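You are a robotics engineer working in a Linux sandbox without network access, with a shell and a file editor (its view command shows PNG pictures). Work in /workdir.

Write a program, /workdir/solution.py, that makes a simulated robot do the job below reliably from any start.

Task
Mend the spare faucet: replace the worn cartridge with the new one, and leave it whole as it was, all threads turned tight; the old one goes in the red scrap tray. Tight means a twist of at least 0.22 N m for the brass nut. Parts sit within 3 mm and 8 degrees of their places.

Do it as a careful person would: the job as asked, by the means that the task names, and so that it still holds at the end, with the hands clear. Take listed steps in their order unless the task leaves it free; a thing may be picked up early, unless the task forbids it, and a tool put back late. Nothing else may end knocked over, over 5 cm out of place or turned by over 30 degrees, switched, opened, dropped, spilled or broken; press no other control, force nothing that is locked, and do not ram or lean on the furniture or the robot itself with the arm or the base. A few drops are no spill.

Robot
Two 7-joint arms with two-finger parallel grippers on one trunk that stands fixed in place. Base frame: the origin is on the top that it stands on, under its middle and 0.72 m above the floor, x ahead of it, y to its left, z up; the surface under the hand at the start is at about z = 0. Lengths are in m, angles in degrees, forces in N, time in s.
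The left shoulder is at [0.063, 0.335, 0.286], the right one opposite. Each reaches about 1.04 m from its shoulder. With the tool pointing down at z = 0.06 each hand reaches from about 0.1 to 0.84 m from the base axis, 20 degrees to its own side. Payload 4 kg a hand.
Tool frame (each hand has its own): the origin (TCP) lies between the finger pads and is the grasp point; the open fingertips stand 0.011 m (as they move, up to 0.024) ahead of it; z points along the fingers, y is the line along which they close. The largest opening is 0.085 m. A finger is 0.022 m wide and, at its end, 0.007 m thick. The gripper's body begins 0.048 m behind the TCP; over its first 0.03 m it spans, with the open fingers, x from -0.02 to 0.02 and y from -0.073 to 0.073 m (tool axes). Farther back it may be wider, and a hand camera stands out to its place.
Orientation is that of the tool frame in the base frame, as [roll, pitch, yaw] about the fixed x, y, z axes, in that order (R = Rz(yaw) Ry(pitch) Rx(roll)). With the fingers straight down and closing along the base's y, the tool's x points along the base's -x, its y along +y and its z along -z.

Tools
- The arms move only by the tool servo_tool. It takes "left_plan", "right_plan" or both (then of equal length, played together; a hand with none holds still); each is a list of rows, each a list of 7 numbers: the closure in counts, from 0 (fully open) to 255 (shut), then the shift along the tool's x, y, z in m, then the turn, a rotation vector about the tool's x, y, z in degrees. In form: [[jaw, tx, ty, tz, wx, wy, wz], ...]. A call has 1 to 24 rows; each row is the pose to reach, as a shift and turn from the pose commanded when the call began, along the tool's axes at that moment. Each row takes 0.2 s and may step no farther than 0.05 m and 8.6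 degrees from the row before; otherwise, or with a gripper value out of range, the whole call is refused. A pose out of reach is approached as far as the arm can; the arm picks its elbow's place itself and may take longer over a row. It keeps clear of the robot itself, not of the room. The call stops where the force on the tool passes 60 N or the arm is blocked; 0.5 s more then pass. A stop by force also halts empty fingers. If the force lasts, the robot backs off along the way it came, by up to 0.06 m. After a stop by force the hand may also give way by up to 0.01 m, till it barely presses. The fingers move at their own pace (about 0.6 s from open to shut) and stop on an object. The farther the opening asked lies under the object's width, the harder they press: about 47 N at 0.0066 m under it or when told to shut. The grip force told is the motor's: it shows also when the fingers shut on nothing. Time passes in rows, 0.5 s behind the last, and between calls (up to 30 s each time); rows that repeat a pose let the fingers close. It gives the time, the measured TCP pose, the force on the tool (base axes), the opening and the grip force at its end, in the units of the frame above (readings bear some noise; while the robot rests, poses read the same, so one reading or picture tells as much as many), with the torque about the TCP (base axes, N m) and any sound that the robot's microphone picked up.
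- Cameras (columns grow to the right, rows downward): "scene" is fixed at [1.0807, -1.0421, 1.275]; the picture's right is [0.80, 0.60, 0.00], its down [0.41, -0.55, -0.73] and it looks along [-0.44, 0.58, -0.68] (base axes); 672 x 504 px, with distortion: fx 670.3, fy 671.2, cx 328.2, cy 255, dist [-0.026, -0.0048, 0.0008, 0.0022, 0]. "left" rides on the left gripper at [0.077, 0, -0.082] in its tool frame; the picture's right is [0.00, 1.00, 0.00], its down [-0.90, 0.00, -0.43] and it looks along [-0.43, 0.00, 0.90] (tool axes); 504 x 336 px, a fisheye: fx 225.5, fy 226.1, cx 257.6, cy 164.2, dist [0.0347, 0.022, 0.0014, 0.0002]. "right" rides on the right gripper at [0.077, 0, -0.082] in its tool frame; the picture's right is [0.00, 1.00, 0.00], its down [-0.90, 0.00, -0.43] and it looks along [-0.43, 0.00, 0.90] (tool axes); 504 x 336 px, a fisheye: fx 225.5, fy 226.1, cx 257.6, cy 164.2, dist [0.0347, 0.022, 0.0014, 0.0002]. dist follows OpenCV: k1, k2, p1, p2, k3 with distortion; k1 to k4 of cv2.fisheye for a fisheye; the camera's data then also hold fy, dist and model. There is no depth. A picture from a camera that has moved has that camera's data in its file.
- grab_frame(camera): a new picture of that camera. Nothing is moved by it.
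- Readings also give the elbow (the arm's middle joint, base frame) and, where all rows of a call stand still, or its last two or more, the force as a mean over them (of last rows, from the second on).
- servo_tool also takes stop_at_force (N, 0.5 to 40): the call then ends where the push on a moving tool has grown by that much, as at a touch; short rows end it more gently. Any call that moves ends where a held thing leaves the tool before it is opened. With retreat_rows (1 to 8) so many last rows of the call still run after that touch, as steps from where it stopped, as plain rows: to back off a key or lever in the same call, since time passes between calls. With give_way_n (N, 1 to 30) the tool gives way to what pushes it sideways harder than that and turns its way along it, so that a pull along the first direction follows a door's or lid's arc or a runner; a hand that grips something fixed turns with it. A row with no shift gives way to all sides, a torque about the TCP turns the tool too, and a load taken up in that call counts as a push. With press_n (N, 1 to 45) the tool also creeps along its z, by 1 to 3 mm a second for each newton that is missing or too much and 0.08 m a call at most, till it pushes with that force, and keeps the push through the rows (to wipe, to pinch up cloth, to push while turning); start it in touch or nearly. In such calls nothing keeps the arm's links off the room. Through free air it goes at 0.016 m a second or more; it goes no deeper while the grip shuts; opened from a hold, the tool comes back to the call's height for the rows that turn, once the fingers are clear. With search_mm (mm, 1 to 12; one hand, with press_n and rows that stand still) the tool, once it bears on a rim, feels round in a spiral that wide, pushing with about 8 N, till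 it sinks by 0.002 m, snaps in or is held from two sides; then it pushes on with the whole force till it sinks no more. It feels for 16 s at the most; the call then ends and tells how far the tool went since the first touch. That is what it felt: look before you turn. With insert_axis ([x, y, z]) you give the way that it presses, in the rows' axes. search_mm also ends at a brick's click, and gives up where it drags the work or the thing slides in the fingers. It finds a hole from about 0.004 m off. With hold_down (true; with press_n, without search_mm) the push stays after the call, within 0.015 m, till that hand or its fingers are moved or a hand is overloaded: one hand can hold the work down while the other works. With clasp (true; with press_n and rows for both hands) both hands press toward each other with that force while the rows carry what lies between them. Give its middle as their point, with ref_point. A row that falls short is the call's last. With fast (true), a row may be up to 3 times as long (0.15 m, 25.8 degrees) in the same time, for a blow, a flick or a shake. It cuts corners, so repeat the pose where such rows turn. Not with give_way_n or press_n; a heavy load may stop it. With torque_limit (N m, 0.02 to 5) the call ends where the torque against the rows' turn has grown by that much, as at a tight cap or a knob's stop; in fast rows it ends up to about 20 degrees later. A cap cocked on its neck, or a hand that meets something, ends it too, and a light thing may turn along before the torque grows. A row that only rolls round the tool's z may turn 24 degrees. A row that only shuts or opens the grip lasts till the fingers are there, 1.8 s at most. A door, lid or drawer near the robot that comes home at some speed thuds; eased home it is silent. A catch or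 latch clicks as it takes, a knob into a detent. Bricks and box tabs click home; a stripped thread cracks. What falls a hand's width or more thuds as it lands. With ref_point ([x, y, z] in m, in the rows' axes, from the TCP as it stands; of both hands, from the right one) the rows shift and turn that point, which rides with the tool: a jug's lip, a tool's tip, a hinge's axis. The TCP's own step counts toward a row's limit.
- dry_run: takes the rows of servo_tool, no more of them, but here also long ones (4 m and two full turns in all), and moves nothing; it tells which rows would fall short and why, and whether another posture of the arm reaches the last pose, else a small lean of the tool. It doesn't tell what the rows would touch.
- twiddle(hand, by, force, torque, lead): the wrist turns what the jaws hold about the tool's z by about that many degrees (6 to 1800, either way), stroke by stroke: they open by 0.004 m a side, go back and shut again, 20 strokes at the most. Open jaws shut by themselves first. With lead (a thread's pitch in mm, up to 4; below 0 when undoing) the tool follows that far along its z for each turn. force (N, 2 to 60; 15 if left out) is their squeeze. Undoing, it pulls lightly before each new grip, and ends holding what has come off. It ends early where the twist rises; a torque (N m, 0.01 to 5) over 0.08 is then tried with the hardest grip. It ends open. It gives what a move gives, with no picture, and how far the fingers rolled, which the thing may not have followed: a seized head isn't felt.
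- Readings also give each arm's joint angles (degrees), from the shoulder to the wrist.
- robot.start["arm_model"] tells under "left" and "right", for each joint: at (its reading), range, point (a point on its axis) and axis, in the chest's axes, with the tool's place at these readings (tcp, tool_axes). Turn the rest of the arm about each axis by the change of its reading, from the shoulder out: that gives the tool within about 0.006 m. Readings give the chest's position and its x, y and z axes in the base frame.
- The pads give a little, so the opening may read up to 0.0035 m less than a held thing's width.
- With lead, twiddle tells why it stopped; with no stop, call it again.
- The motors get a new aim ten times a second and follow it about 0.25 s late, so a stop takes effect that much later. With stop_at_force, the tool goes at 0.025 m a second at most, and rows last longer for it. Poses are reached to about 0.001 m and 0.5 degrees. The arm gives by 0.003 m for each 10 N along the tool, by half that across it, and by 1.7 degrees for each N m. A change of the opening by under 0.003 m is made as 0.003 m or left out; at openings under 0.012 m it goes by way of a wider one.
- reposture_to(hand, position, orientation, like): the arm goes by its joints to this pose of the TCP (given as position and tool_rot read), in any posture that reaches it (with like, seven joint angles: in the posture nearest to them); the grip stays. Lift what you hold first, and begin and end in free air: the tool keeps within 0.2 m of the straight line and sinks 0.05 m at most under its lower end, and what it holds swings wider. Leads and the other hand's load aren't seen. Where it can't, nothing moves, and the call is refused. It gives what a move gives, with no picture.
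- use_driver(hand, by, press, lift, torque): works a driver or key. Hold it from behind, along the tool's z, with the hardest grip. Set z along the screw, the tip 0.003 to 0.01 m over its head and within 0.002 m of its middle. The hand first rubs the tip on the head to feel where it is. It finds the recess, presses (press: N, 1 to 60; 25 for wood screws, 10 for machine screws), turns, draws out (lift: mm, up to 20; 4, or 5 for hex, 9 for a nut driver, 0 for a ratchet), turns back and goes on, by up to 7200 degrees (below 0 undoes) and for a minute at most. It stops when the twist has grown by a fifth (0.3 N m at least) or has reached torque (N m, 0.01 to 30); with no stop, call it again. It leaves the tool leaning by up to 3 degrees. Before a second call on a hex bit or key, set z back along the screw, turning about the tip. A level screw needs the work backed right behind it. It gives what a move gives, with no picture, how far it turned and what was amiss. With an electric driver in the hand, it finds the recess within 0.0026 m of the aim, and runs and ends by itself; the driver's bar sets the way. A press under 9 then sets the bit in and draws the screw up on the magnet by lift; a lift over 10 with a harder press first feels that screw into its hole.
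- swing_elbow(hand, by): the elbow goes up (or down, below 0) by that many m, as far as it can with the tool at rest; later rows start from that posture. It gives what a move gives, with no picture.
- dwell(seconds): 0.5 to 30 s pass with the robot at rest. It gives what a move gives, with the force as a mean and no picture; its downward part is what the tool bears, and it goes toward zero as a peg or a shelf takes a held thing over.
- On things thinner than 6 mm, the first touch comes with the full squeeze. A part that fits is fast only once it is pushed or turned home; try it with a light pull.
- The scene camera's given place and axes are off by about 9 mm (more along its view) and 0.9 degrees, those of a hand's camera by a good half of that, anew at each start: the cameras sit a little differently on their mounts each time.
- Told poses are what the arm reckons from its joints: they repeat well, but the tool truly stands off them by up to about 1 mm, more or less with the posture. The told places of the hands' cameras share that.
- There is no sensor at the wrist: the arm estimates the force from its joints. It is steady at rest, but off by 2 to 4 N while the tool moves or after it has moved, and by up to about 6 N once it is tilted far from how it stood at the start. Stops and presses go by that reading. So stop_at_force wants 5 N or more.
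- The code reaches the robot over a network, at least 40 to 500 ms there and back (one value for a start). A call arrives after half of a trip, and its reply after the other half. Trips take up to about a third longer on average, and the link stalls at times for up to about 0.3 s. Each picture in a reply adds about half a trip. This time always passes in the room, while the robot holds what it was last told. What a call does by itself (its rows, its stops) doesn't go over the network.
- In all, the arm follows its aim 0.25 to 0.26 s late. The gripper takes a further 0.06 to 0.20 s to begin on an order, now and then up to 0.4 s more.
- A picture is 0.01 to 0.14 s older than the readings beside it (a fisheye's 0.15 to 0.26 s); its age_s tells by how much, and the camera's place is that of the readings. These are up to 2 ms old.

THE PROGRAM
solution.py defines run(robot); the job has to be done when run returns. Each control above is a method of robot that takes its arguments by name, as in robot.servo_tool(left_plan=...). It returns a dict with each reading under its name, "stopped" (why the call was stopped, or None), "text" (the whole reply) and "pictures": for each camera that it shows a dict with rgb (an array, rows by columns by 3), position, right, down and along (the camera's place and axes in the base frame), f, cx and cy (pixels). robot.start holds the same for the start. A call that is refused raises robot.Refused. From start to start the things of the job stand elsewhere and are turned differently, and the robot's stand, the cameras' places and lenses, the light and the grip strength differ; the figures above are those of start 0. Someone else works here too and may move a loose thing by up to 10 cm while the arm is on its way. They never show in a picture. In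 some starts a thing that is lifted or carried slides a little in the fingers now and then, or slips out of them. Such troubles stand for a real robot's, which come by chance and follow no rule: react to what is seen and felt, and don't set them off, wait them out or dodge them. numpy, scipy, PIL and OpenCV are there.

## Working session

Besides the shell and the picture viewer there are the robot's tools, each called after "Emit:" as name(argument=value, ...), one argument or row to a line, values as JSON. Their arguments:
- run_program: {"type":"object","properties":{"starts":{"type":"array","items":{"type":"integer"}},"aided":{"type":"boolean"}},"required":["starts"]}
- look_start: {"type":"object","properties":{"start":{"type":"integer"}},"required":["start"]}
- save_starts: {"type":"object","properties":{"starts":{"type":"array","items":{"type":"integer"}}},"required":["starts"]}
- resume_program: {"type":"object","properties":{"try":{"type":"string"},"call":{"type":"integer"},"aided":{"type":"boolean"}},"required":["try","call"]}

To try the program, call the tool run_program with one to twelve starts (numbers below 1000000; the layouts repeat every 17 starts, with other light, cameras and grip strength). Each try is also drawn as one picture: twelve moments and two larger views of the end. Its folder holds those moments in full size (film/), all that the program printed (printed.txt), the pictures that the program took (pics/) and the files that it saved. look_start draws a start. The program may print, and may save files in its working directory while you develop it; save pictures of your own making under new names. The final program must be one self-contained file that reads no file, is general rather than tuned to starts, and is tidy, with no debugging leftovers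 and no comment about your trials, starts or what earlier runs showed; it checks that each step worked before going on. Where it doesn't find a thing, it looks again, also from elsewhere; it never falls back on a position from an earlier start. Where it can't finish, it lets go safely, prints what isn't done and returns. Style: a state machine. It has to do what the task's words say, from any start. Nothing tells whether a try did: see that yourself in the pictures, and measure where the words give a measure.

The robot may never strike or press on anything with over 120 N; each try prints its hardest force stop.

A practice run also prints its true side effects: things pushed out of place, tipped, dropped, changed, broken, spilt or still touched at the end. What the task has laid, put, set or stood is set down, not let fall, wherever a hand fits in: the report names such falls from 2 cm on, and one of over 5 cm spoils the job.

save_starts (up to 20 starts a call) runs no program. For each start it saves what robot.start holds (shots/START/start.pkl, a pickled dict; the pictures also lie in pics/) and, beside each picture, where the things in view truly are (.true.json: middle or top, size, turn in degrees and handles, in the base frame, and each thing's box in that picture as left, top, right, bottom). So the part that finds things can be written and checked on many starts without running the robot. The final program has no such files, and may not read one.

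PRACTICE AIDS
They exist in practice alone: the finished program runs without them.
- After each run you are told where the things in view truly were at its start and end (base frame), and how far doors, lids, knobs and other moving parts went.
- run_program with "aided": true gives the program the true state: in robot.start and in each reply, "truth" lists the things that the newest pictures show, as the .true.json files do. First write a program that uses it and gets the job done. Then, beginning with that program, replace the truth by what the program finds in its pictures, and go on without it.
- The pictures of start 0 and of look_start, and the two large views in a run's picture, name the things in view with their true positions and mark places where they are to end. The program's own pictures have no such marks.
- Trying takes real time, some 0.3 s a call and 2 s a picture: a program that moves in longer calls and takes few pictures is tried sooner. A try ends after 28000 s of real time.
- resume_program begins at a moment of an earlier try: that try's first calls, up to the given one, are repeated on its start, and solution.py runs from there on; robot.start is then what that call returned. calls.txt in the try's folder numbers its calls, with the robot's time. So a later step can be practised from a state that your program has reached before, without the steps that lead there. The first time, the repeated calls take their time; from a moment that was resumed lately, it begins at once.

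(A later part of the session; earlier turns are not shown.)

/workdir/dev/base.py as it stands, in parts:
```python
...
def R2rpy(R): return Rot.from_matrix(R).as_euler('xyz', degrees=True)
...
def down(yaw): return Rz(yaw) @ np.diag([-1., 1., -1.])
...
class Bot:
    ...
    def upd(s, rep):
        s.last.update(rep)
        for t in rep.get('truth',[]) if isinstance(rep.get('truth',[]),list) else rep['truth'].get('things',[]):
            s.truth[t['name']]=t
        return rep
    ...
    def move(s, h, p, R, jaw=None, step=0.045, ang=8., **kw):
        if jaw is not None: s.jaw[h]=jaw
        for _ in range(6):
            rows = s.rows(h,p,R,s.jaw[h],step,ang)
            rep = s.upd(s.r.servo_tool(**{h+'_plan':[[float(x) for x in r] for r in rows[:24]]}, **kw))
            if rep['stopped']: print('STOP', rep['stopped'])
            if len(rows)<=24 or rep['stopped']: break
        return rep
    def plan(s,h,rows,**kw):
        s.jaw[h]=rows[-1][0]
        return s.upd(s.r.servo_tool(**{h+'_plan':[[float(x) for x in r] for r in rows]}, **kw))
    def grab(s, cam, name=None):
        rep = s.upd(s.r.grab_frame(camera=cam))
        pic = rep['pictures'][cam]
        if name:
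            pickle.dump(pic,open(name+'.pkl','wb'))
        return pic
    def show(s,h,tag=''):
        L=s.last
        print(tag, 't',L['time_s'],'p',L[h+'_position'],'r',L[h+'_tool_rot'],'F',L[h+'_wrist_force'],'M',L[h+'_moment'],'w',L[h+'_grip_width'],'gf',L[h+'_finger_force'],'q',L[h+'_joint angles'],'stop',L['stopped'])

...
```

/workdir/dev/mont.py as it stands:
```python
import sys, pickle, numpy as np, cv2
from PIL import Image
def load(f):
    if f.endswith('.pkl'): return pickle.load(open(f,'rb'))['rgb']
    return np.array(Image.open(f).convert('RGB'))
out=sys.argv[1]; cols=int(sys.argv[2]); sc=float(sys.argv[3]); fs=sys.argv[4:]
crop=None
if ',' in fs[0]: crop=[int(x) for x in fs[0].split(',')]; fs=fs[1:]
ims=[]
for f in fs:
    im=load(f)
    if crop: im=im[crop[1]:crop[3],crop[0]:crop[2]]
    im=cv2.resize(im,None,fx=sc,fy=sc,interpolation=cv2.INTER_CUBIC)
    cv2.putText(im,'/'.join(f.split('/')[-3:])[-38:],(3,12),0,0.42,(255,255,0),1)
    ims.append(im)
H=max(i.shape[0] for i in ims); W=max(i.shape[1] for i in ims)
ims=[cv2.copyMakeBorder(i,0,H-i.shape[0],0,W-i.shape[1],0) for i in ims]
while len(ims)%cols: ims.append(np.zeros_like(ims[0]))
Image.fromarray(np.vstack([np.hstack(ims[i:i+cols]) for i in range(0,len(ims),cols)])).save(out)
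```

Emit:
run_program(
  starts=[0],
  aided=true,
)

```text
start 0: the program ran to its end; ended at 22 s after 30 calls; force stops 0; side effects: fct lever is still touched; picture: runs/003_start0/film.png
truly, at the start (base frame, m): spare faucet body middle [0.559, -0.135, 0.066], turned -25.0 degrees; new cartridge middle [0.165, -0.122, 0.045], turned 6.0 degrees; chrome dome middle [0.576, -0.098, 0.143], turned -25.0 degrees; chrome handle middle [0.561, -0.13, 0.173], turned -25.0 degrees; fct scrap top [0.343, -0.167, 0.004], turned 87.0 degrees; faucet leaflet middle [0.364, 0.235, 0.133], turned -20.0 degrees; red scrap tray middle [0.343, -0.167, 0.018], turned 87.0 degrees
truly, at the end (base frame, m): spare faucet body middle [0.569, -0.116, 0.128], turned -26.0 degrees; new cartridge middle [0.165, -0.122, 0.045], turned 6.0 degrees; chrome dome middle [0.579, -0.095, 0.212], turned -26.0 degrees; chrome handle middle [0.561, -0.132, 0.234], turned -26.0 degrees; fct scrap top [0.343, -0.167, 0.004], turned 87.0 degrees; red scrap tray middle [0.343, -0.167, 0.018], turned 87.0 degrees; faucet leaflet middle [0.364, 0.235, 0.133], turned -20.0 degrees
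aucet body', 'centre': [0.566, -0.121, 0.08], 'size': [0.16, 0.2, 0.132], 'yaw': -26.0, 'tilt': 9, 'foot_top_z': [-0.001, 0.161]} {'name': 'chrome handle', 'centre': [0.561, -0.131, 0.186], 'size': [0.042, 0.113, 0.035], 'yaw': -26.0, 'tilt': 9, 'foot_top_z': [0.161, 0.212]}
time_s: 19.7
left_position: [0.4573, 0.0503, 0.4084]
left_tool_rot: [180.0, 0.0, 180.0]
left_wrist_force: [0.0, 0.0, 0.0]
left_moment: [0.01, -0.01, 0.0]
left_grip_width: 0.0851
left_finger_force: 0.0
left_joint angles: [31.9, 24.9, -5.8, 56.1, 2.5, 99.1, 143.2]
left_elbow: [0.2131, 0.2411, 0.668]
right_position: [0.5769, -0.0982, 0.1965]
right_tool_rot: [179.8, -0.2, -115.2]
right_wrist_force: [-1.4, 1.0, -20.8]
right_moment: [-0.14, -0.3, -0.14]
right_grip_width: 0.042
right_finger_force: 46.8
right_joint angles: [-133.0, -49.1, -124.7, 67.9, -38.8, 81.5, -111.8]
right_elbow: [0.2679, -0.0852, 0.5578]
right joints allow a turn about the tool's z of: [70.0, -310.0]
chest position: [0.0001, 0.0, 0.2858]
chest axes: [[1.0, 0.0, -0.0004], [0.0, 1.0, 0.0001], [0.0004, -0.0001, 1.0]]
pull t 21.5 p [0.577, -0.0983, 0.2464] r [179.8, -0.2, -115.1] F [0.2, 2.2, -21.3] M [-0.24, -0.23, 0.01] w 0.042 gf 46.2 q [-134.0, -46.6, -123.9, 61.9, -37.0, 88.2, -114.0] stop None
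{'spare faucet body': {'name': 'spare faucet body', 'centre': [0.569, -0.116, 0.128], 'size': [0.16, 0.2, 0.132], 'yaw': -26.0, 'tilt': 12, 'foot_top_z': [0.043, 0.214]}, 'new cartridge': {'name': 'new cartridge', 'centre': [0.165, -0.122, 0.045], 'size': [0.037, 0.035, 0.082], 'yaw': 6.0, 'tilt': 0, 'foot_top_z': [0.004, 0.086]}, 'chrome dome': {'name': 'chrome dome', 'centre': [0.579, -0.095, 0.212], 'size': [0.05, 0.05, 0.022], 'yaw': -26.0, 'tilt': 12, 'foot_top_z': [0.196, 0.229]}, 'chrome handle': {'name': 'chrome handle', 'centre': [0.561, -0.132, 0.234], 'size': [0.042, 0.113, 0.035], 'yaw': -26.0, 'tilt': 12, 'foot_top_z': [0.206, 0.263]}, 'fct scrap': {'name': 'fct scrap', 'top': [0.343, -0.167, 0.004], 'size': [0.144, 0.114], 'yaw': 87.0}, 'faucet leaflet': {'name': 'faucet leaflet', 'centre': [0.364, 0.235, 0.133], 'size': [0.42, 0.193, 0.265], 'yaw': -20.0, 'tilt': 0, 'foot_top_z': [0.0, 0.265]}, 'red scrap tray': {'name': 'red scrap tray', 'centre': [0.343, -0.167, 0.018], 'size': [0.15, 0.12, 0.035], 'yaw': 87.0, 'tilt': 0, 'foot_top_z': [0.0, 0.035]}, 'white spares tray': {'name': 'white spares tray', 'centre': [0.164, -0.123, 0.006], 'size': [0.1, 0.1, 0.012], 'yaw': 6.0, 'tilt': 0, 'foot_top_z': [0.0, 0.012]}}
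```

```bash
cd /workdir/runs/003_start0; grep -E '^(pull|grip| t)' printed.txt | cut -c1-200; python3 ../../dev/mont.py /tmp/m.png 3 1.2 a?.pkl s4.pkl
```

```text
 t 3.1 p [0.5754, -0.0977, 0.3002] r [180.0, 0.3, -114.9] F [-2.2, 0.6, -2.8] M [-0.22, -0.33, -0.08] w 0.0851 gf 0.1 q [-135.5, -44.4, -123.2, 54.9, -36.3, 95.5, -116.0] stop None
 t 4.9 p [0.5756, -0.0985, 0.2202] r [180.0, -0.2, -114.9] F [-1.1, 1.7, -1.4] M [-0.32, -0.2, -0.05] w 0.0851 gf 0.0 q [-133.3, -47.6, -124.5, 65.7, -37.5, 84.2, -112.7] stop None
 t 6.5 p [0.576, -0.0983, 0.1768] r [179.9, -0.2, -114.9] F [-1.7, -0.8, -1.4] M [-0.02, -0.22, -0.01] w 0.0851 gf 0.1 q [-132.9, -49.8, -125.9, 70.0, -39.0, 78.6, -111.0] stop None
grip t 9.7 p [0.576, -0.0983, 0.1767] r [179.9, -0.2, -115.1] F [-1.1, 0.5, -1.3] M [-0.25, -0.11, 0.04] w 0.042 gf 46.7 q [-132.9, -49.9, -125.8, 70.0, -39.1, 78.6, -111.1] stop None
pull t 10.6 p [0.576, -0.0983, 0.1767] r [-180.0, -0.2, -115.1] F [-3.4, -1.1, -2.6] M [-0.22, -0.16, 0.06] w 0.042 gf 46.2 q [-132.8, -49.9, -125.7, 70.0, -39.1, 78.6, -111.1] stop None
pull t 11.5 p [0.576, -0.0983, 0.1767] r [-180.0, -0.2, -115.0] F [-3.0, -1.1, -6.7] M [-0.23, -0.21, 0.06] w 0.042 gf 46.5 q [-132.8, -49.9, -125.6, 70.0, -39.1, 78.6, -111.1] stop None
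pull t 12.4 p [0.576, -0.0982, 0.1767] r [-180.0, -0.3, -115.0] F [-2.9, -1.5, -12.0] M [-0.2, -0.24, 0.06] w 0.042 gf 46.6 q [-132.7, -49.9, -125.6, 70.1, -39.1, 78.6, -111.1] stop None
pull t 13.5 p [0.5762, -0.0981, 0.1767] r [-180.0, -0.3, -115.1] F [-2.2, -1.2, -18.5] M [-0.2, -0.24, 0.01] w 0.042 gf 46.7 q [-132.7, -49.9, -125.5, 70.0, -39.2, 78.7, -111.2] stop None
pull t 14.4 p [0.5764, -0.0979, 0.1785] r [180.0, -0.1, -115.2] F [-1.5, -0.4, -18.6] M [-0.06, -0.33, -0.05] w 0.042 gf 46.4 q [-132.8, -49.8, -125.4, 69.9, -39.3, 78.8, -111.2] stop None
pull t 15.3 p [0.576, -0.0988, 0.18] r [179.9, -0.2, -115.1] F [-1.3, -0.6, -19.3] M [-0.12, -0.26, -0.01] w 0.042 gf 46.4 q [-132.8, -49.7, -125.4, 69.8, -39.2, 79.1, -111.1] stop None
pull t 16.2 p [0.5764, -0.0985, 0.182] r [179.9, -0.2, -115.2] F [-2.7, -0.2, -19.5] M [-0.17, -0.41, -0.12] w 0.042 gf 46.9 q [-132.9, -49.7, -125.3, 69.5, -39.2, 79.4, -111.2] stop None
pull t 17.1 p [0.5772, -0.0977, 0.1919] r [179.9, 0.1, -115.0] F [-0.4, 1.3, -18.2] M [0.01, -0.31, -0.09] w 0.042 gf 46.2 q [-133.0, -49.2, -125.0, 68.5, -39.0, 80.6, -111.5] stop None
pull t 18.0 p [0.5765, -0.0986, 0.1928] r [179.9, 0.0, -115.0] F [0.7, 1.5, -18.4] M [-0.11, -0.29, 0.01] w 0.042 gf 46.6 q [-132.9, -49.1, -124.9, 68.6, -38.9, 80.7, -111.3] stop None
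pull t 19.7 p [0.5769, -0.0982, 0.1965] r [179.8, -0.2, -115.2] F [-1.4, 1.0, -20.8] M [-0.14, -0.3, -0.14] w 0.042 gf 46.8 q [-133.0, -49.1, -124.7, 67.9, -38.8, 81.5, -111.8] stop None
pull t 21.5 p [0.577, -0.0983, 0.2464] r [179.8, -0.2, -115.1] F [0.2, 2.2, -21.3] M [-0.24, -0.23, 0.01] w 0.042 gf 46.2 q [-134.0, -46.6, -123.9, 61.9, -37.0, 88.2, -114.0] stop None
```

View /tmp/m.png

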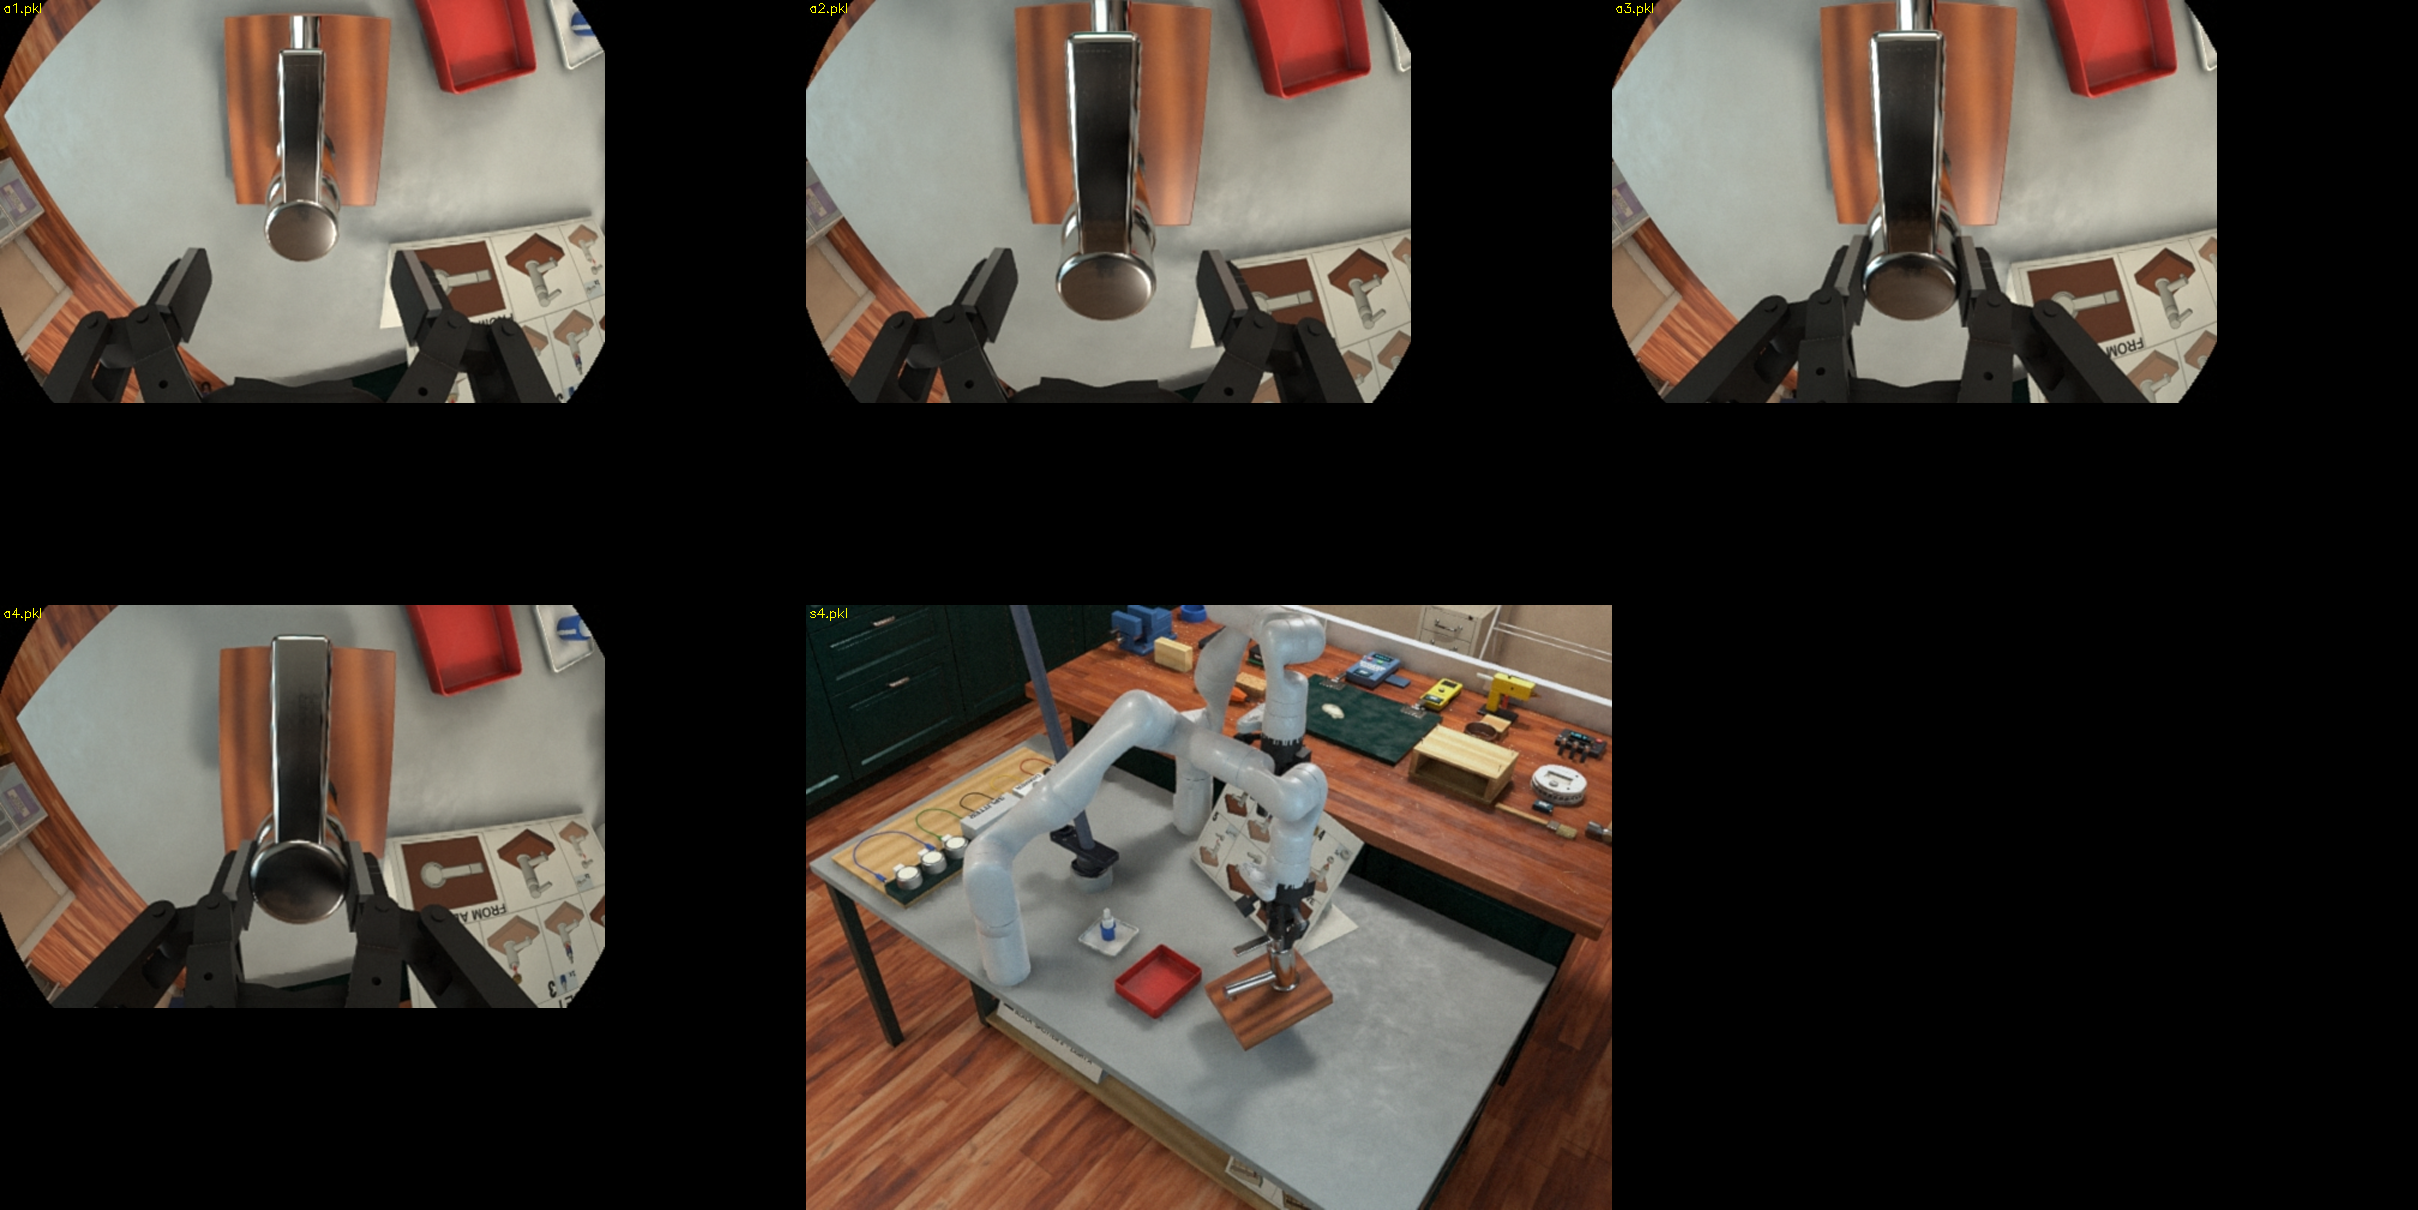

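```bash
cd /workdir; python3 - <<'EOF'
import pickle, numpy as np
from scipy.spatial.transform import Rotation as Rot
np.set_printoptions(precision=4,suppress=True,linewidth=150)
for s in (0,4):
  d=pickle.load(open(f'shots/{s}/start.pkl','rb'))
  for h in ('left','right'):
    m=d['arm_model'][h]
    P=np.array(m['point']);A=np.array(m['axis']);at=np.array(m['at'])
    R=np.eye(3);t=np.zeros(3)
    print(h)
    for i in range(7):
        print(' ',R@P[i]+t,R@A[i])
        Ri=Rot.from_rotvec(A[i]/np.linalg.norm(A[i])*np.radians(-at[i])).as_matrix()
        t=t+R@(P[i]-Ri@P[i]); R=R@Ri
    print(R@np.array(m['tcp'])+t); print((R@np.array(m['tool_axes']).T).T)
EOF
```

```text
left
  [ 0.06    0.33   -0.1283] [ 0.  0. -1.]
  [0.0599 0.3354 0.    ] [0. 1. 0.]
  [0.0599 0.3418 0.2104] [-0.     -0.0001  1.    ]
  [0.06   0.3354 0.4208] [ 0.0001  1.     -0.    ]
  [0.0599 0.329  0.6292] [-0.  0.  1.]
  [0.0599 0.3288 0.7351] [ 0.0001  1.     -0.    ]
  [0.06   0.3286 0.9025] [-0.0001  0.      1.    ]
[0.06   0.3286 1.0446]
[[-1.      0.0001 -0.0001]
 [-0.0001 -1.      0.    ]
 [-0.0001  0.      1.    ]]
right
  [ 0.06   -0.33   -0.1283] [0. 0. 1.]
  [ 0.06   -0.3353  0.    ] [-0.      1.0001  0.    ]
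  [ 0.06   -0.3418  0.2105] [ 0.0001 -0.     -1.    ]
  [ 0.06   -0.3354  0.4208] [0. 1. 0.]
  [ 0.06   -0.329   0.6293] [ 0.  0. -1.]
  [ 0.06   -0.3289  0.7351] [-0.  1.  0.]
  [ 0.06   -0.3287  0.9025] [-0.      0.0001 -1.    ]
[ 0.0601 -0.3287  1.0446]
[[-1.      0.0001  0.    ]
 [-0.0001 -1.     -0.0001]
 [ 0.     -0.0001  1.    ]]
left
  [ 0.06    0.33   -0.1283] [ 0.  0. -1.]
  [0.06   0.3354 0.    ] [-0.  1.  0.]
  [0.06   0.3418 0.2104] [ 0.0001 -0.      1.    ]
  [0.06   0.3353 0.4208] [0. 1. 0.]
  [0.06   0.3289 0.6292] [-0. -0.  1.]
  [0.06   0.3288 0.7352] [-0.0001  1.     -0.    ]
  [0.06   0.3286 0.9027] [-0.  0.  1.]
[0.06   0.3285 1.0447]
[[-1.     -0.0001 -0.    ]
 [ 0.0001 -1.      0.    ]
 [-0.      0.      1.    ]]
right
  [ 0.06   -0.33   -0.1283] [0. 0. 1.]
  [ 0.06   -0.3354  0.    ] [0.0001 1.     0.    ]
  [ 0.0599 -0.3418  0.2104] [ 0.0001 -0.     -1.    ]
  [ 0.0599 -0.3354  0.4207] [0. 1. 0.]
  [ 0.0599 -0.3289  0.6292] [ 0.      0.0001 -1.    ]
  [ 0.0599 -0.3289  0.7351] [0.0001 1.     0.    ]
  [ 0.0599 -0.3287  0.9025] [ 0.      0.0001 -1.    ]
[ 0.0599 -0.3286  1.0446]
[[-1.     -0.     -0.    ]
 [ 0.     -1.     -0.0001]
 [-0.     -0.0001  1.    ]]
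```

```bash
cd /workdir; cat > dev/kin.py <<'EOF'
UPPER, FORE, HANDL = 0.4208, 0.3143, 0.3095
SH = {'left': np.array([0.06,0.33,0.2858]), 'right': np.array([0.06,-0.33,0.2858])}
SG = {'left': np.array([-1,1,1,1,1,1,1.]), 'right': np.array([1,1,-1,1,-1,1,-1.])}
LIM = np.array([175,126,175,145,175,117,175.])
def Ry(a): return Rot.from_euler('y', a, degrees=True).as_matrix()
def zyz(R, s):
    b = np.degrees(np.arccos(np.clip(R[2,2],-1,1)))*s
    return np.degrees(np.arctan2(s*R[1,2],s*R[0,2])), b, np.degrees(np.arctan2(s*R[2,1],-s*R[2,0]))
def ik(h,p,R,sw,s2,s6):
    W = np.array(p)-HANDL*R[:,2]; d=W-SH[h]; L=np.linalg.norm(d)
    if L>UPPER+FORE-0.002: return None
    u=d/L; a=(UPPER**2-FORE**2+L*L)/(2*L); r=np.sqrt(max(UPPER**2-a*a,0))
    n=np.array([0,0,1.])-u[2]*u; n/=np.linalg.norm(n); m=np.cross(n,u)
    E=SH[h]+a*u+r*(np.cos(np.radians(sw))*n+np.sin(np.radians(sw))*m)
    z=(E-SH[h])/UPPER; f=(W-E)/FORE; y=np.cross(z,f); a4=np.degrees(np.arctan2(np.linalg.norm(y),z@f)); y/=np.linalg.norm(y)
    R3=np.c_[np.cross(y,z),y,z]
    q=np.array([*zyz(R3,s2),a4,*zyz((R3@Ry(a4)).T@R@np.diag([-1,-1,1.]),s6)])*SG[h]
    return q,E,W
def tilted(az,th,flip=False):
    a,t=np.radians(az),np.radians(th)
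    z=np.array([-np.sin(t)*np.cos(a),-np.sin(t)*np.sin(a),-np.cos(t)]); x=np.array([np.cos(t)*np.cos(a),np.cos(t)*np.sin(a),-np.sin(t)])
    if flip: x=-x
    return np.c_[x,np.cross(z,x),z]
def repo(b,h,p,R,sw=0,sweep=(0,)):
    q0=np.array(b.last[h+'_joint angles']); best=None
    for dsw in sweep:
      for s2 in (1,-1):
        for s6 in (1,-1):
            r=ik(h,p,R,sw+dsw,s2,s6)
            if r is None: continue
            q=r[0]; m=(LIM-np.abs(q)).min()
            c=np.abs(q-q0).sum()+30*max(0,25-m)
            if best is None or c<best[0]: best=(c,q)
    print('like',best[1].round(0))
    return b.upd(b.r.reposture_to(hand=h,position=[float(x) for x in p],orientation=[float(x) for x in R2rpy(R)],like=[float(x) for x in best[1]]))
EOF
cat dev/base.py dev/kin.py > solution.py; cat >> solution.py <<'EOF'
def run(robot):
    b=Bot(robot)
    T=b.truth
    h='right'; g='left'
    f=np.array(T['chrome dome']['centre']); f[2]=0
    yaw=T['chrome dome']['yaw']+90
    az=150; R=tilted(az,42); u=np.array([np.cos(np.radians(az)),np.sin(np.radians(az)),0])
    tip=f+0.02*u+[0,0,0.045]; p=tip-0.011*R[:,2]
    rep=repo(b,g,p-0.08*R[:,2]+[0,0,0.2],R,sw=20); b.show(g); print(rep['text'])
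    b.move(g,p-0.08*R[:,2],R); b.show(g); print(b.last['left_elbow'])
    b.move(g,p,R,step=0.015); b.show(g); b.grab(g,'h1')
    b.move(g,p-[0,0,0.03],R,step=0.003,stop_at_force=6); b.show(g,'touch')
    rep=b.plan(g,[[0,0,0,0,0,0,0]]*8,press_n=30,insert_axis=[float(x) for x in R.T@[0,0,-1]],hold_down=True); b.show(g,'press'); print(rep['text'])
    repo(b,h,f+[0,0,0.3],down(yaw),sw=-20); b.show(h); print(b.last['right_elbow'])
    b.move(h,f+[0,0,0.22],down(yaw),step=0.02); b.show(h); b.grab(h,'a1')
    b.move(h,f+[0,0,0.177],down(yaw),step=0.01); b.show(h); print(b.last['right_elbow'])
    b.plan(h,[[255,0,0,0,0,0,0]]); b.show(h,'grip'); b.grab('scene','s3')
    for i in range(12):
        rep=b.plan(h,[[255,0,0,-0.0015,0,0,0]]); b.show(h,'pull'); b.show(g,'    hold')
    b.plan(h,[[255,0,0,-0.005*k,0,0,0] for k in range(1,9)]); b.show(h,'pull'); b.grab(h,'a4'); b.grab('scene','s4'); b.grab(g,'h4')
    print(T)
EOF
```

```text
(no output)
```

Emit:
run_program(
  starts=[0],
  aided=true,
)

```text
start 0: the program ran to its end; ended at 36 s after 28 calls; force stops 0; side effects: fct body is still touched; fct lever is still touched; picture: runs/004_start0/film.png
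truly, at the start (base frame, m): spare faucet body middle [0.559, -0.135, 0.066], turned -25.0 degrees; new cartridge middle [0.165, -0.122, 0.045], turned 6.0 degrees; chrome dome middle [0.576, -0.098, 0.143], turned -25.0 degrees; chrome handle middle [0.561, -0.13, 0.173], turned -25.0 degrees; fct scrap top [0.343, -0.167, 0.004], turned 87.0 degrees; faucet leaflet middle [0.364, 0.235, 0.133], turned -20.0 degrees; red scrap tray middle [0.343, -0.167, 0.018], turned 87.0 degrees
truly, at the end (base frame, m): spare faucet body middle [0.559, -0.135, 0.066], turned -25.0 degrees; new cartridge middle [0.165, -0.122, 0.045], turned 6.0 degrees; chrome dome middle [0.577, -0.099, 0.143], turned -25.0 degrees; chrome handle middle [0.561, -0.131, 0.23], turned -25.0 degrees; worn cartridge middle [0.578, -0.099, 0.129], turned -25.0 degrees; fct scrap top [0.343, -0.167, 0.004], turned 87.0 degrees; red scrap tray middle [0.343, -0.167, 0.018], turned 87.0 degrees; faucet leaflet middle [0.364, 0.235, 0.133], turned -20.0 degrees; white spares tray middle [0.164, -0.123, 0.006], turned 6.0 degrees
ne
    hold t 31.7 p [0.5527, -0.0855, 0.0489] r [179.9, 43.2, 149.8] F [-6.1, 7.7, 29.7] M [0.21, 0.51, -0.08] w 0.0857 gf 0.9 q [22.2, 55.4, -34.9, 107.6, 129.2, 38.9, 54.9] stop None
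pull t 32.5 p [0.576, -0.0982, 0.194] r [-180.0, 0.1, -115.0] F [-1.0, 0.6, -2.6] M [-0.18, -0.17, -0.1] w 0.042 gf 46.0 q [10.5, 42.7, -26.9, 69.2, 18.7, 72.2, -151.8] stop None
    hold t 32.5 p [0.5528, -0.0855, 0.0489] r [179.9, 43.2, 149.8] F [-6.1, 7.7, 29.6] M [0.21, 0.51, -0.08] w 0.0857 gf 1.5 q [22.2, 55.4, -34.9, 107.6, 129.2, 38.9, 54.9] stop None
pull t 33.3 p [0.5757, -0.098, 0.1948] r [-180.0, 0.1, -115.0] F [-0.8, 0.4, -2.8] M [-0.15, -0.16, -0.11] w 0.042 gf 46.4 q [10.6, 42.7, -26.9, 69.0, 18.7, 72.4, -151.8] stop None
    hold t 33.3 p [0.5528, -0.0855, 0.0489] r [179.9, 43.2, 149.8] F [-6.0, 7.7, 29.6] M [0.21, 0.51, -0.08] w 0.0857 gf 1.7 q [22.2, 55.4, -34.9, 107.6, 129.2, 38.9, 54.9] stop None
pull t 35.5 p [0.5763, -0.0981, 0.2351] r [-180.0, 0.1, -115.0] F [0.0, 0.7, -3.0] M [-0.08, -0.03, -0.08] w 0.042 gf 45.8 q [11.1, 40.9, -26.7, 64.5, 17.4, 78.3, -150.5] stop None
{'spare faucet body': {'name': 'spare faucet body', 'centre': [0.559, -0.135, 0.066], 'size': [0.16, 0.2, 0.132], 'yaw': -25.0, 'tilt': 0, 'foot_top_z': [0.0, 0.132]}, 'new cartridge': {'name': 'new cartridge', 'centre': [0.165, -0.122, 0.045], 'size': [0.037, 0.035, 0.082], 'yaw': 6.0, 'tilt': 0, 'foot_top_z': [0.004, 0.086]}, 'chrome dome': {'name': 'chrome dome', 'centre': [0.577, -0.099, 0.143], 'size': [0.05, 0.05, 0.022], 'yaw': -25.0, 'tilt': 0, 'foot_top_z': [0.132, 0.155]}, 'chrome handle': {'name': 'chrome handle', 'centre': [0.561, -0.131, 0.23], 'size': [0.042, 0.113, 0.035], 'yaw': -25.0, 'tilt': 0, 'foot_top_z': [0.213, 0.248]}, 'fct scrap': {'name': 'fct scrap', 'top': [0.343, -0.167, 0.004], 'size': [0.144, 0.114], 'yaw': 87.0}, 'faucet leaflet': {'name': 'faucet leaflet', 'centre': [0.364, 0.235, 0.133], 'size': [0.42, 0.193, 0.265], 'yaw': -20.0, 'tilt': 0, 'foot_top_z':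 [0.0, 0.265]}, 'red scrap tray': {'name': 'red scrap tray', 'centre': [0.343, -0.167, 0.018], 'size': [0.15, 0.12, 0.035], 'yaw': 87.0, 'tilt': 0, 'foot_top_z': [0.0, 0.035]}, 'white spares tray': {'name': 'white spares tray', 'centre': [0.164, -0.123, 0.006], 'size': [0.1, 0.1, 0.012], 'yaw': 6.0, 'tilt': 0, 'foot_top_z': [0.0, 0.012]}, 'worn cartridge': {'name': 'worn cartridge', 'centre': [0.578, -0.099, 0.129], 'size': [0.037, 0.035, 0.082], 'yaw': -25.0, 'tilt': 0, 'foot_top_z': [0.088, 0.17]}}
```

```bash
cd /workdir/runs/004_start0; grep -vE '^(left_|right_|chest|\{|time)' printed.txt | cut -c1-220; python3 ../../dev/mont.py /tmp/m.png 2 1.4 h1.pkl a4.pkl s3.pkl s4.pkl
```

```text
like [  9.  21. -51. 103.  60.  36. 115.]
 t 3.9 p [0.5059, -0.0577, 0.3126] r [179.8, 41.8, 149.8] F [0.9, 1.0, 0.2] M [0.06, 0.2, -0.02] w 0.0851 gf 0.0 q [10.4, 22.9, -49.7, 101.2, 60.6, 36.6, 116.2] stop None
 t 5.7 p [0.5062, -0.0582, 0.1119] r [-179.9, 42.2, 150.0] F [0.8, 0.3, 2.8] M [0.22, 0.41, 0.02] w 0.0851 gf 0.0 q [21.1, 43.5, -37.3, 116.3, 120.5, 36.9, 56.9] stop None
[0.3302, 0.2331, 0.5939]
 t 7.5 p [0.5519, -0.0842, 0.0535] r [-179.9, 42.1, 150.0] F [0.2, 1.5, 2.3] M [-0.03, 0.3, 0.0] w 0.0851 gf 0.1 q [22.2, 54.1, -34.5, 107.2, 126.2, 37.0, 57.1] stop None
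STOP stopped in row 5 (left hand): the force on the tool changed by as much as was asked; the commanded pose now lies on the row's line, as far along as the tool got
touch t 9.1 p [0.5526, -0.0849, 0.0494] r [-180.0, 42.2, 150.0] F [0.8, 1.2, 1.8] M [0.06, 0.36, -0.05] w 0.0851 gf 0.0 q [22.3, 54.8, -34.4, 107.0, 126.9, 37.3, 56.7] stop stopped in row 5 (left hand): the force on the 
press t 11.3 p [0.5525, -0.0851, 0.0492] r [-180.0, 43.1, 149.9] F [-7.2, 9.0, 30.3] M [0.18, 0.54, -0.06] w 0.0857 gf 2.0 q [22.1, 55.3, -34.9, 107.7, 129.1, 38.9, 54.9] stop None
left joints allow a turn about the tool's z of: [190.0, -310.0]
like [  12.   39.  -28.   56.   17.   89. -150.]
 t 17.3 p [0.5761, -0.0979, 0.2998] r [179.8, 0.1, -115.0] F [0.4, 2.1, -2.4] M [-0.44, -0.06, -0.09] w 0.0851 gf 0.0 q [11.4, 39.7, -28.9, 54.9, 17.7, 89.2, -149.7] stop None
[0.3219, -0.283, 0.612]
 t 18.7 p [0.5758, -0.0984, 0.2201] r [-179.7, -0.2, -115.0] F [0.6, 0.2, -1.2] M [-0.17, 0.1, 0.0] w 0.0851 gf 0.1 q [11.1, 41.5, -26.9, 66.3, 18.3, 76.2, -151.3] stop None
 t 20.4 p [0.5762, -0.0979, 0.1773] r [179.9, 0.1, -115.0] F [-1.4, 0.9, -2.4] M [-0.26, -0.21, 0.11] w 0.0851 gf 0.1 q [11.0, 43.6, -25.7, 70.5, 18.4, 69.9, -151.7] stop None
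[0.344, -0.2809, 0.5931]
grip t 22.3 p [0.5762, -0.098, 0.1775] r [179.9, 0.1, -115.0] F [-0.7, 1.0, -2.5] M [-0.27, -0.16, 0.07] w 0.042 gf 46.5 q [11.0, 43.5, -25.7, 70.6, 18.4, 69.8, -151.7] stop None
pull t 23.2 p [0.5762, -0.098, 0.1775] r [179.9, 0.1, -115.0] F [-0.2, 1.3, -4.7] M [-0.27, -0.18, 0.06] w 0.042 gf 46.1 q [11.0, 43.5, -25.7, 70.6, 18.4, 69.8, -151.7] stop None
    hold t 23.2 p [0.5526, -0.0853, 0.0489] r [179.9, 43.2, 149.8] F [-6.4, 8.2, 29.9] M [0.2, 0.52, -0.09] w 0.0857 gf 1.0 q [22.1, 55.3, -34.9, 107.6, 129.2, 38.9, 54.9] stop None
pull t 24.0 p [0.5762, -0.098, 0.1775] r [179.9, 0.1, -115.0] F [0.6, 1.9, -9.7] M [-0.26, -0.22, 0.07] w 0.042 gf 45.9 q [11.0, 43.5, -25.6, 70.6, 18.4, 69.8, -151.7] stop None
    hold t 24.0 p [0.5526, -0.0853, 0.0489] r [179.9, 43.2, 149.8] F [-6.4, 8.2, 29.9] M [0.2, 0.51, -0.1] w 0.0857 gf 1.8 q [22.1, 55.3, -34.9, 107.6, 129.2, 38.9, 55.0] stop None
pull t 24.7 p [0.5763, -0.0981, 0.1775] r [179.9, 0.1, -115.0] F [0.6, 1.8, -13.3] M [-0.26, -0.21, 0.06] w 0.042 gf 46.4 q [11.0, 43.5, -25.6, 70.6, 18.4, 69.8, -151.7] stop None
    hold t 24.7 p [0.5527, -0.0854, 0.0489] r [179.9, 43.2, 149.8] F [-6.4, 8.2, 30.1] M [0.21, 0.52, -0.09] w 0.0857 gf 1.5 q [22.1, 55.3, -34.9, 107.6, 129.2, 38.9, 55.0] stop None
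pull t 25.5 p [0.5763, -0.0981, 0.1775] r [179.9, 0.1, -115.0] F [1.1, 2.1, -16.8] M [-0.24, -0.25, 0.06] w 0.042 gf 46.2 q [11.0, 43.5, -25.6, 70.6, 18.3, 69.8, -151.7] stop None
    hold t 25.5 p [0.5527, -0.0854, 0.0489] r [179.9, 43.2, 149.8] F [-6.5, 8.2, 30.1] M [0.21, 0.53, -0.08] w 0.0857 gf 1.1 q [22.1, 55.3, -34.9, 107.6, 129.1, 38.9, 55.0] stop None
pull t 26.3 p [0.5763, -0.0981, 0.1775] r [179.9, 0.1, -115.0] F [1.5, 2.3, -18.5] M [-0.24, -0.27, 0.05] w 0.042 gf 45.7 q [11.0, 43.5, -25.6, 70.6, 18.3, 69.8, -151.7] stop None
    hold t 26.3 p [0.5527, -0.0854, 0.0489] r [179.9, 43.2, 149.8] F [-6.4, 8.1, 30.1] M [0.22, 0.53, -0.1] w 0.0857 gf 1.9 q [22.2, 55.3, -34.9, 107.6, 129.1, 38.9, 55.0] stop None
pull t 27.1 p [0.5763, -0.0981, 0.1775] r [179.9, 0.1, -115.0] F [2.3, 2.7, -21.6] M [-0.22, -0.33, 0.05] w 0.042 gf 46.0 q [11.1, 43.5, -25.6, 70.6, 18.3, 69.8, -151.7] stop None
    hold t 27.1 p [0.5527, -0.0854, 0.0489] r [179.9, 43.2, 149.8] F [-6.3, 8.1, 30.1] M [0.23, 0.53, -0.09] w 0.0857 gf 1.0 q [22.2, 55.3, -34.9, 107.6, 129.1, 38.9, 55.0] stop None
pull t 27.9 p [0.5763, -0.0981, 0.1775] r [179.9, 0.1, -115.0] F [2.7, 3.0, -23.2] M [-0.21, -0.37, 0.05] w 0.042 gf 46.2 q [11.1, 43.5, -25.5, 70.6, 18.3, 69.9, -151.7] stop None
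    hold t 27.9 p [0.5527, -0.0854, 0.0489] r [179.9, 43.2, 149.8] F [-6.4, 8.1, 30.2] M [0.22, 0.52, -0.07] w 0.0857 gf 1.6 q [22.2, 55.3, -34.9, 107.6, 129.1, 38.9, 55.0] stop None
pull t 29.4 p [0.5761, -0.0984, 0.1876] r [179.9, 0.1, -115.0] F [0.3, 0.6, -2.1] M [-0.22, 0.0, 0.03] w 0.042 gf 45.9 q [10.5, 43.1, -26.9, 69.7, 18.9, 71.4, -152.0] stop None
    hold t 29.4 p [0.5527, -0.0855, 0.0489] r [179.9, 43.2, 149.8] F [-6.0, 7.7, 29.6] M [0.21, 0.52, -0.09] w 0.0857 gf 1.4 q [22.2, 55.4, -34.9, 107.6, 129.2, 38.9, 54.9] stop None
pull t 30.9 p [0.576, -0.0979, 0.1903] r [-180.0, 0.1, -115.0] F [-0.1, 0.2, -2.7] M [-0.17, -0.05, -0.06] w 0.042 gf 46.3 q [10.5, 43.0, -26.9, 69.4, 18.8, 71.8, -151.9] stop None
    hold t 30.9 p [0.5527, -0.0855, 0.0489] r [179.9, 43.2, 149.8] F [-6.2, 7.9, 29.7] M [0.21, 0.51, -0.08] w 0.0857 gf 1.5 q [22.2, 55.4, -34.9, 107.6, 129.2, 38.9, 54.9] stop None
pull t 31.7 p [0.5761, -0.098, 0.1914] r [-180.0, 0.1, -115.0] F [0.1, 0.0, -2.6] M [-0.11, 0.02, 0.02] w 0.042 gf 45.7 q [10.5, 42.9, -26.9, 69.3, 18.8, 71.9, -151.9] stop None
    hold t 31.7 p [0.5527, -0.0855, 0.0489] r [179.9, 43.2, 149.8] F [-6.1, 7.7, 29.7] M [0.21, 0.51, -0.08] w 0.0857 gf 0.9 q [22.2, 55.4, -34.9, 107.6, 129.2, 38.9, 54.9] stop None
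pull t 32.5 p [0.576, -0.0982, 0.194] r [-180.0, 0.1, -115.0] F [-1.0, 0.6, -2.6] M [-0.18, -0.17, -0.1] w 0.042 gf 46.0 q [10.5, 42.7, -26.9, 69.2, 18.7, 72.2, -151.8] stop None
    hold t 32.5 p [0.5528, -0.0855, 0.0489] r [179.9, 43.2, 149.8] F [-6.1, 7.7, 29.6] M [0.21, 0.51, -0.08] w 0.0857 gf 1.5 q [22.2, 55.4, -34.9, 107.6, 129.2, 38.9, 54.9] stop None
pull t 33.3 p [0.5757, -0.098, 0.1948] r [-180.0, 0.1, -115.0] F [-0.8, 0.4, -2.8] M [-0.15, -0.16, -0.11] w 0.042 gf 46.4 q [10.6, 42.7, -26.9, 69.0, 18.7, 72.4, -151.8] stop None
    hold t 33.3 p [0.5528, -0.0855, 0.0489] r [179.9, 43.2, 149.8] F [-6.0, 7.7, 29.6] M [0.21, 0.51, -0.08] w 0.0857 gf 1.7 q [22.2, 55.4, -34.9, 107.6, 129.2, 38.9, 54.9] stop None
pull t 35.5 p [0.5763, -0.0981, 0.2351] r [-180.0, 0.1, -115.0] F [0.0, 0.7, -3.0] M [-0.08, -0.03, -0.08] w 0.042 gf 45.8 q [11.1, 40.9, -26.7, 64.5, 17.4, 78.3, -150.5] stop None
```

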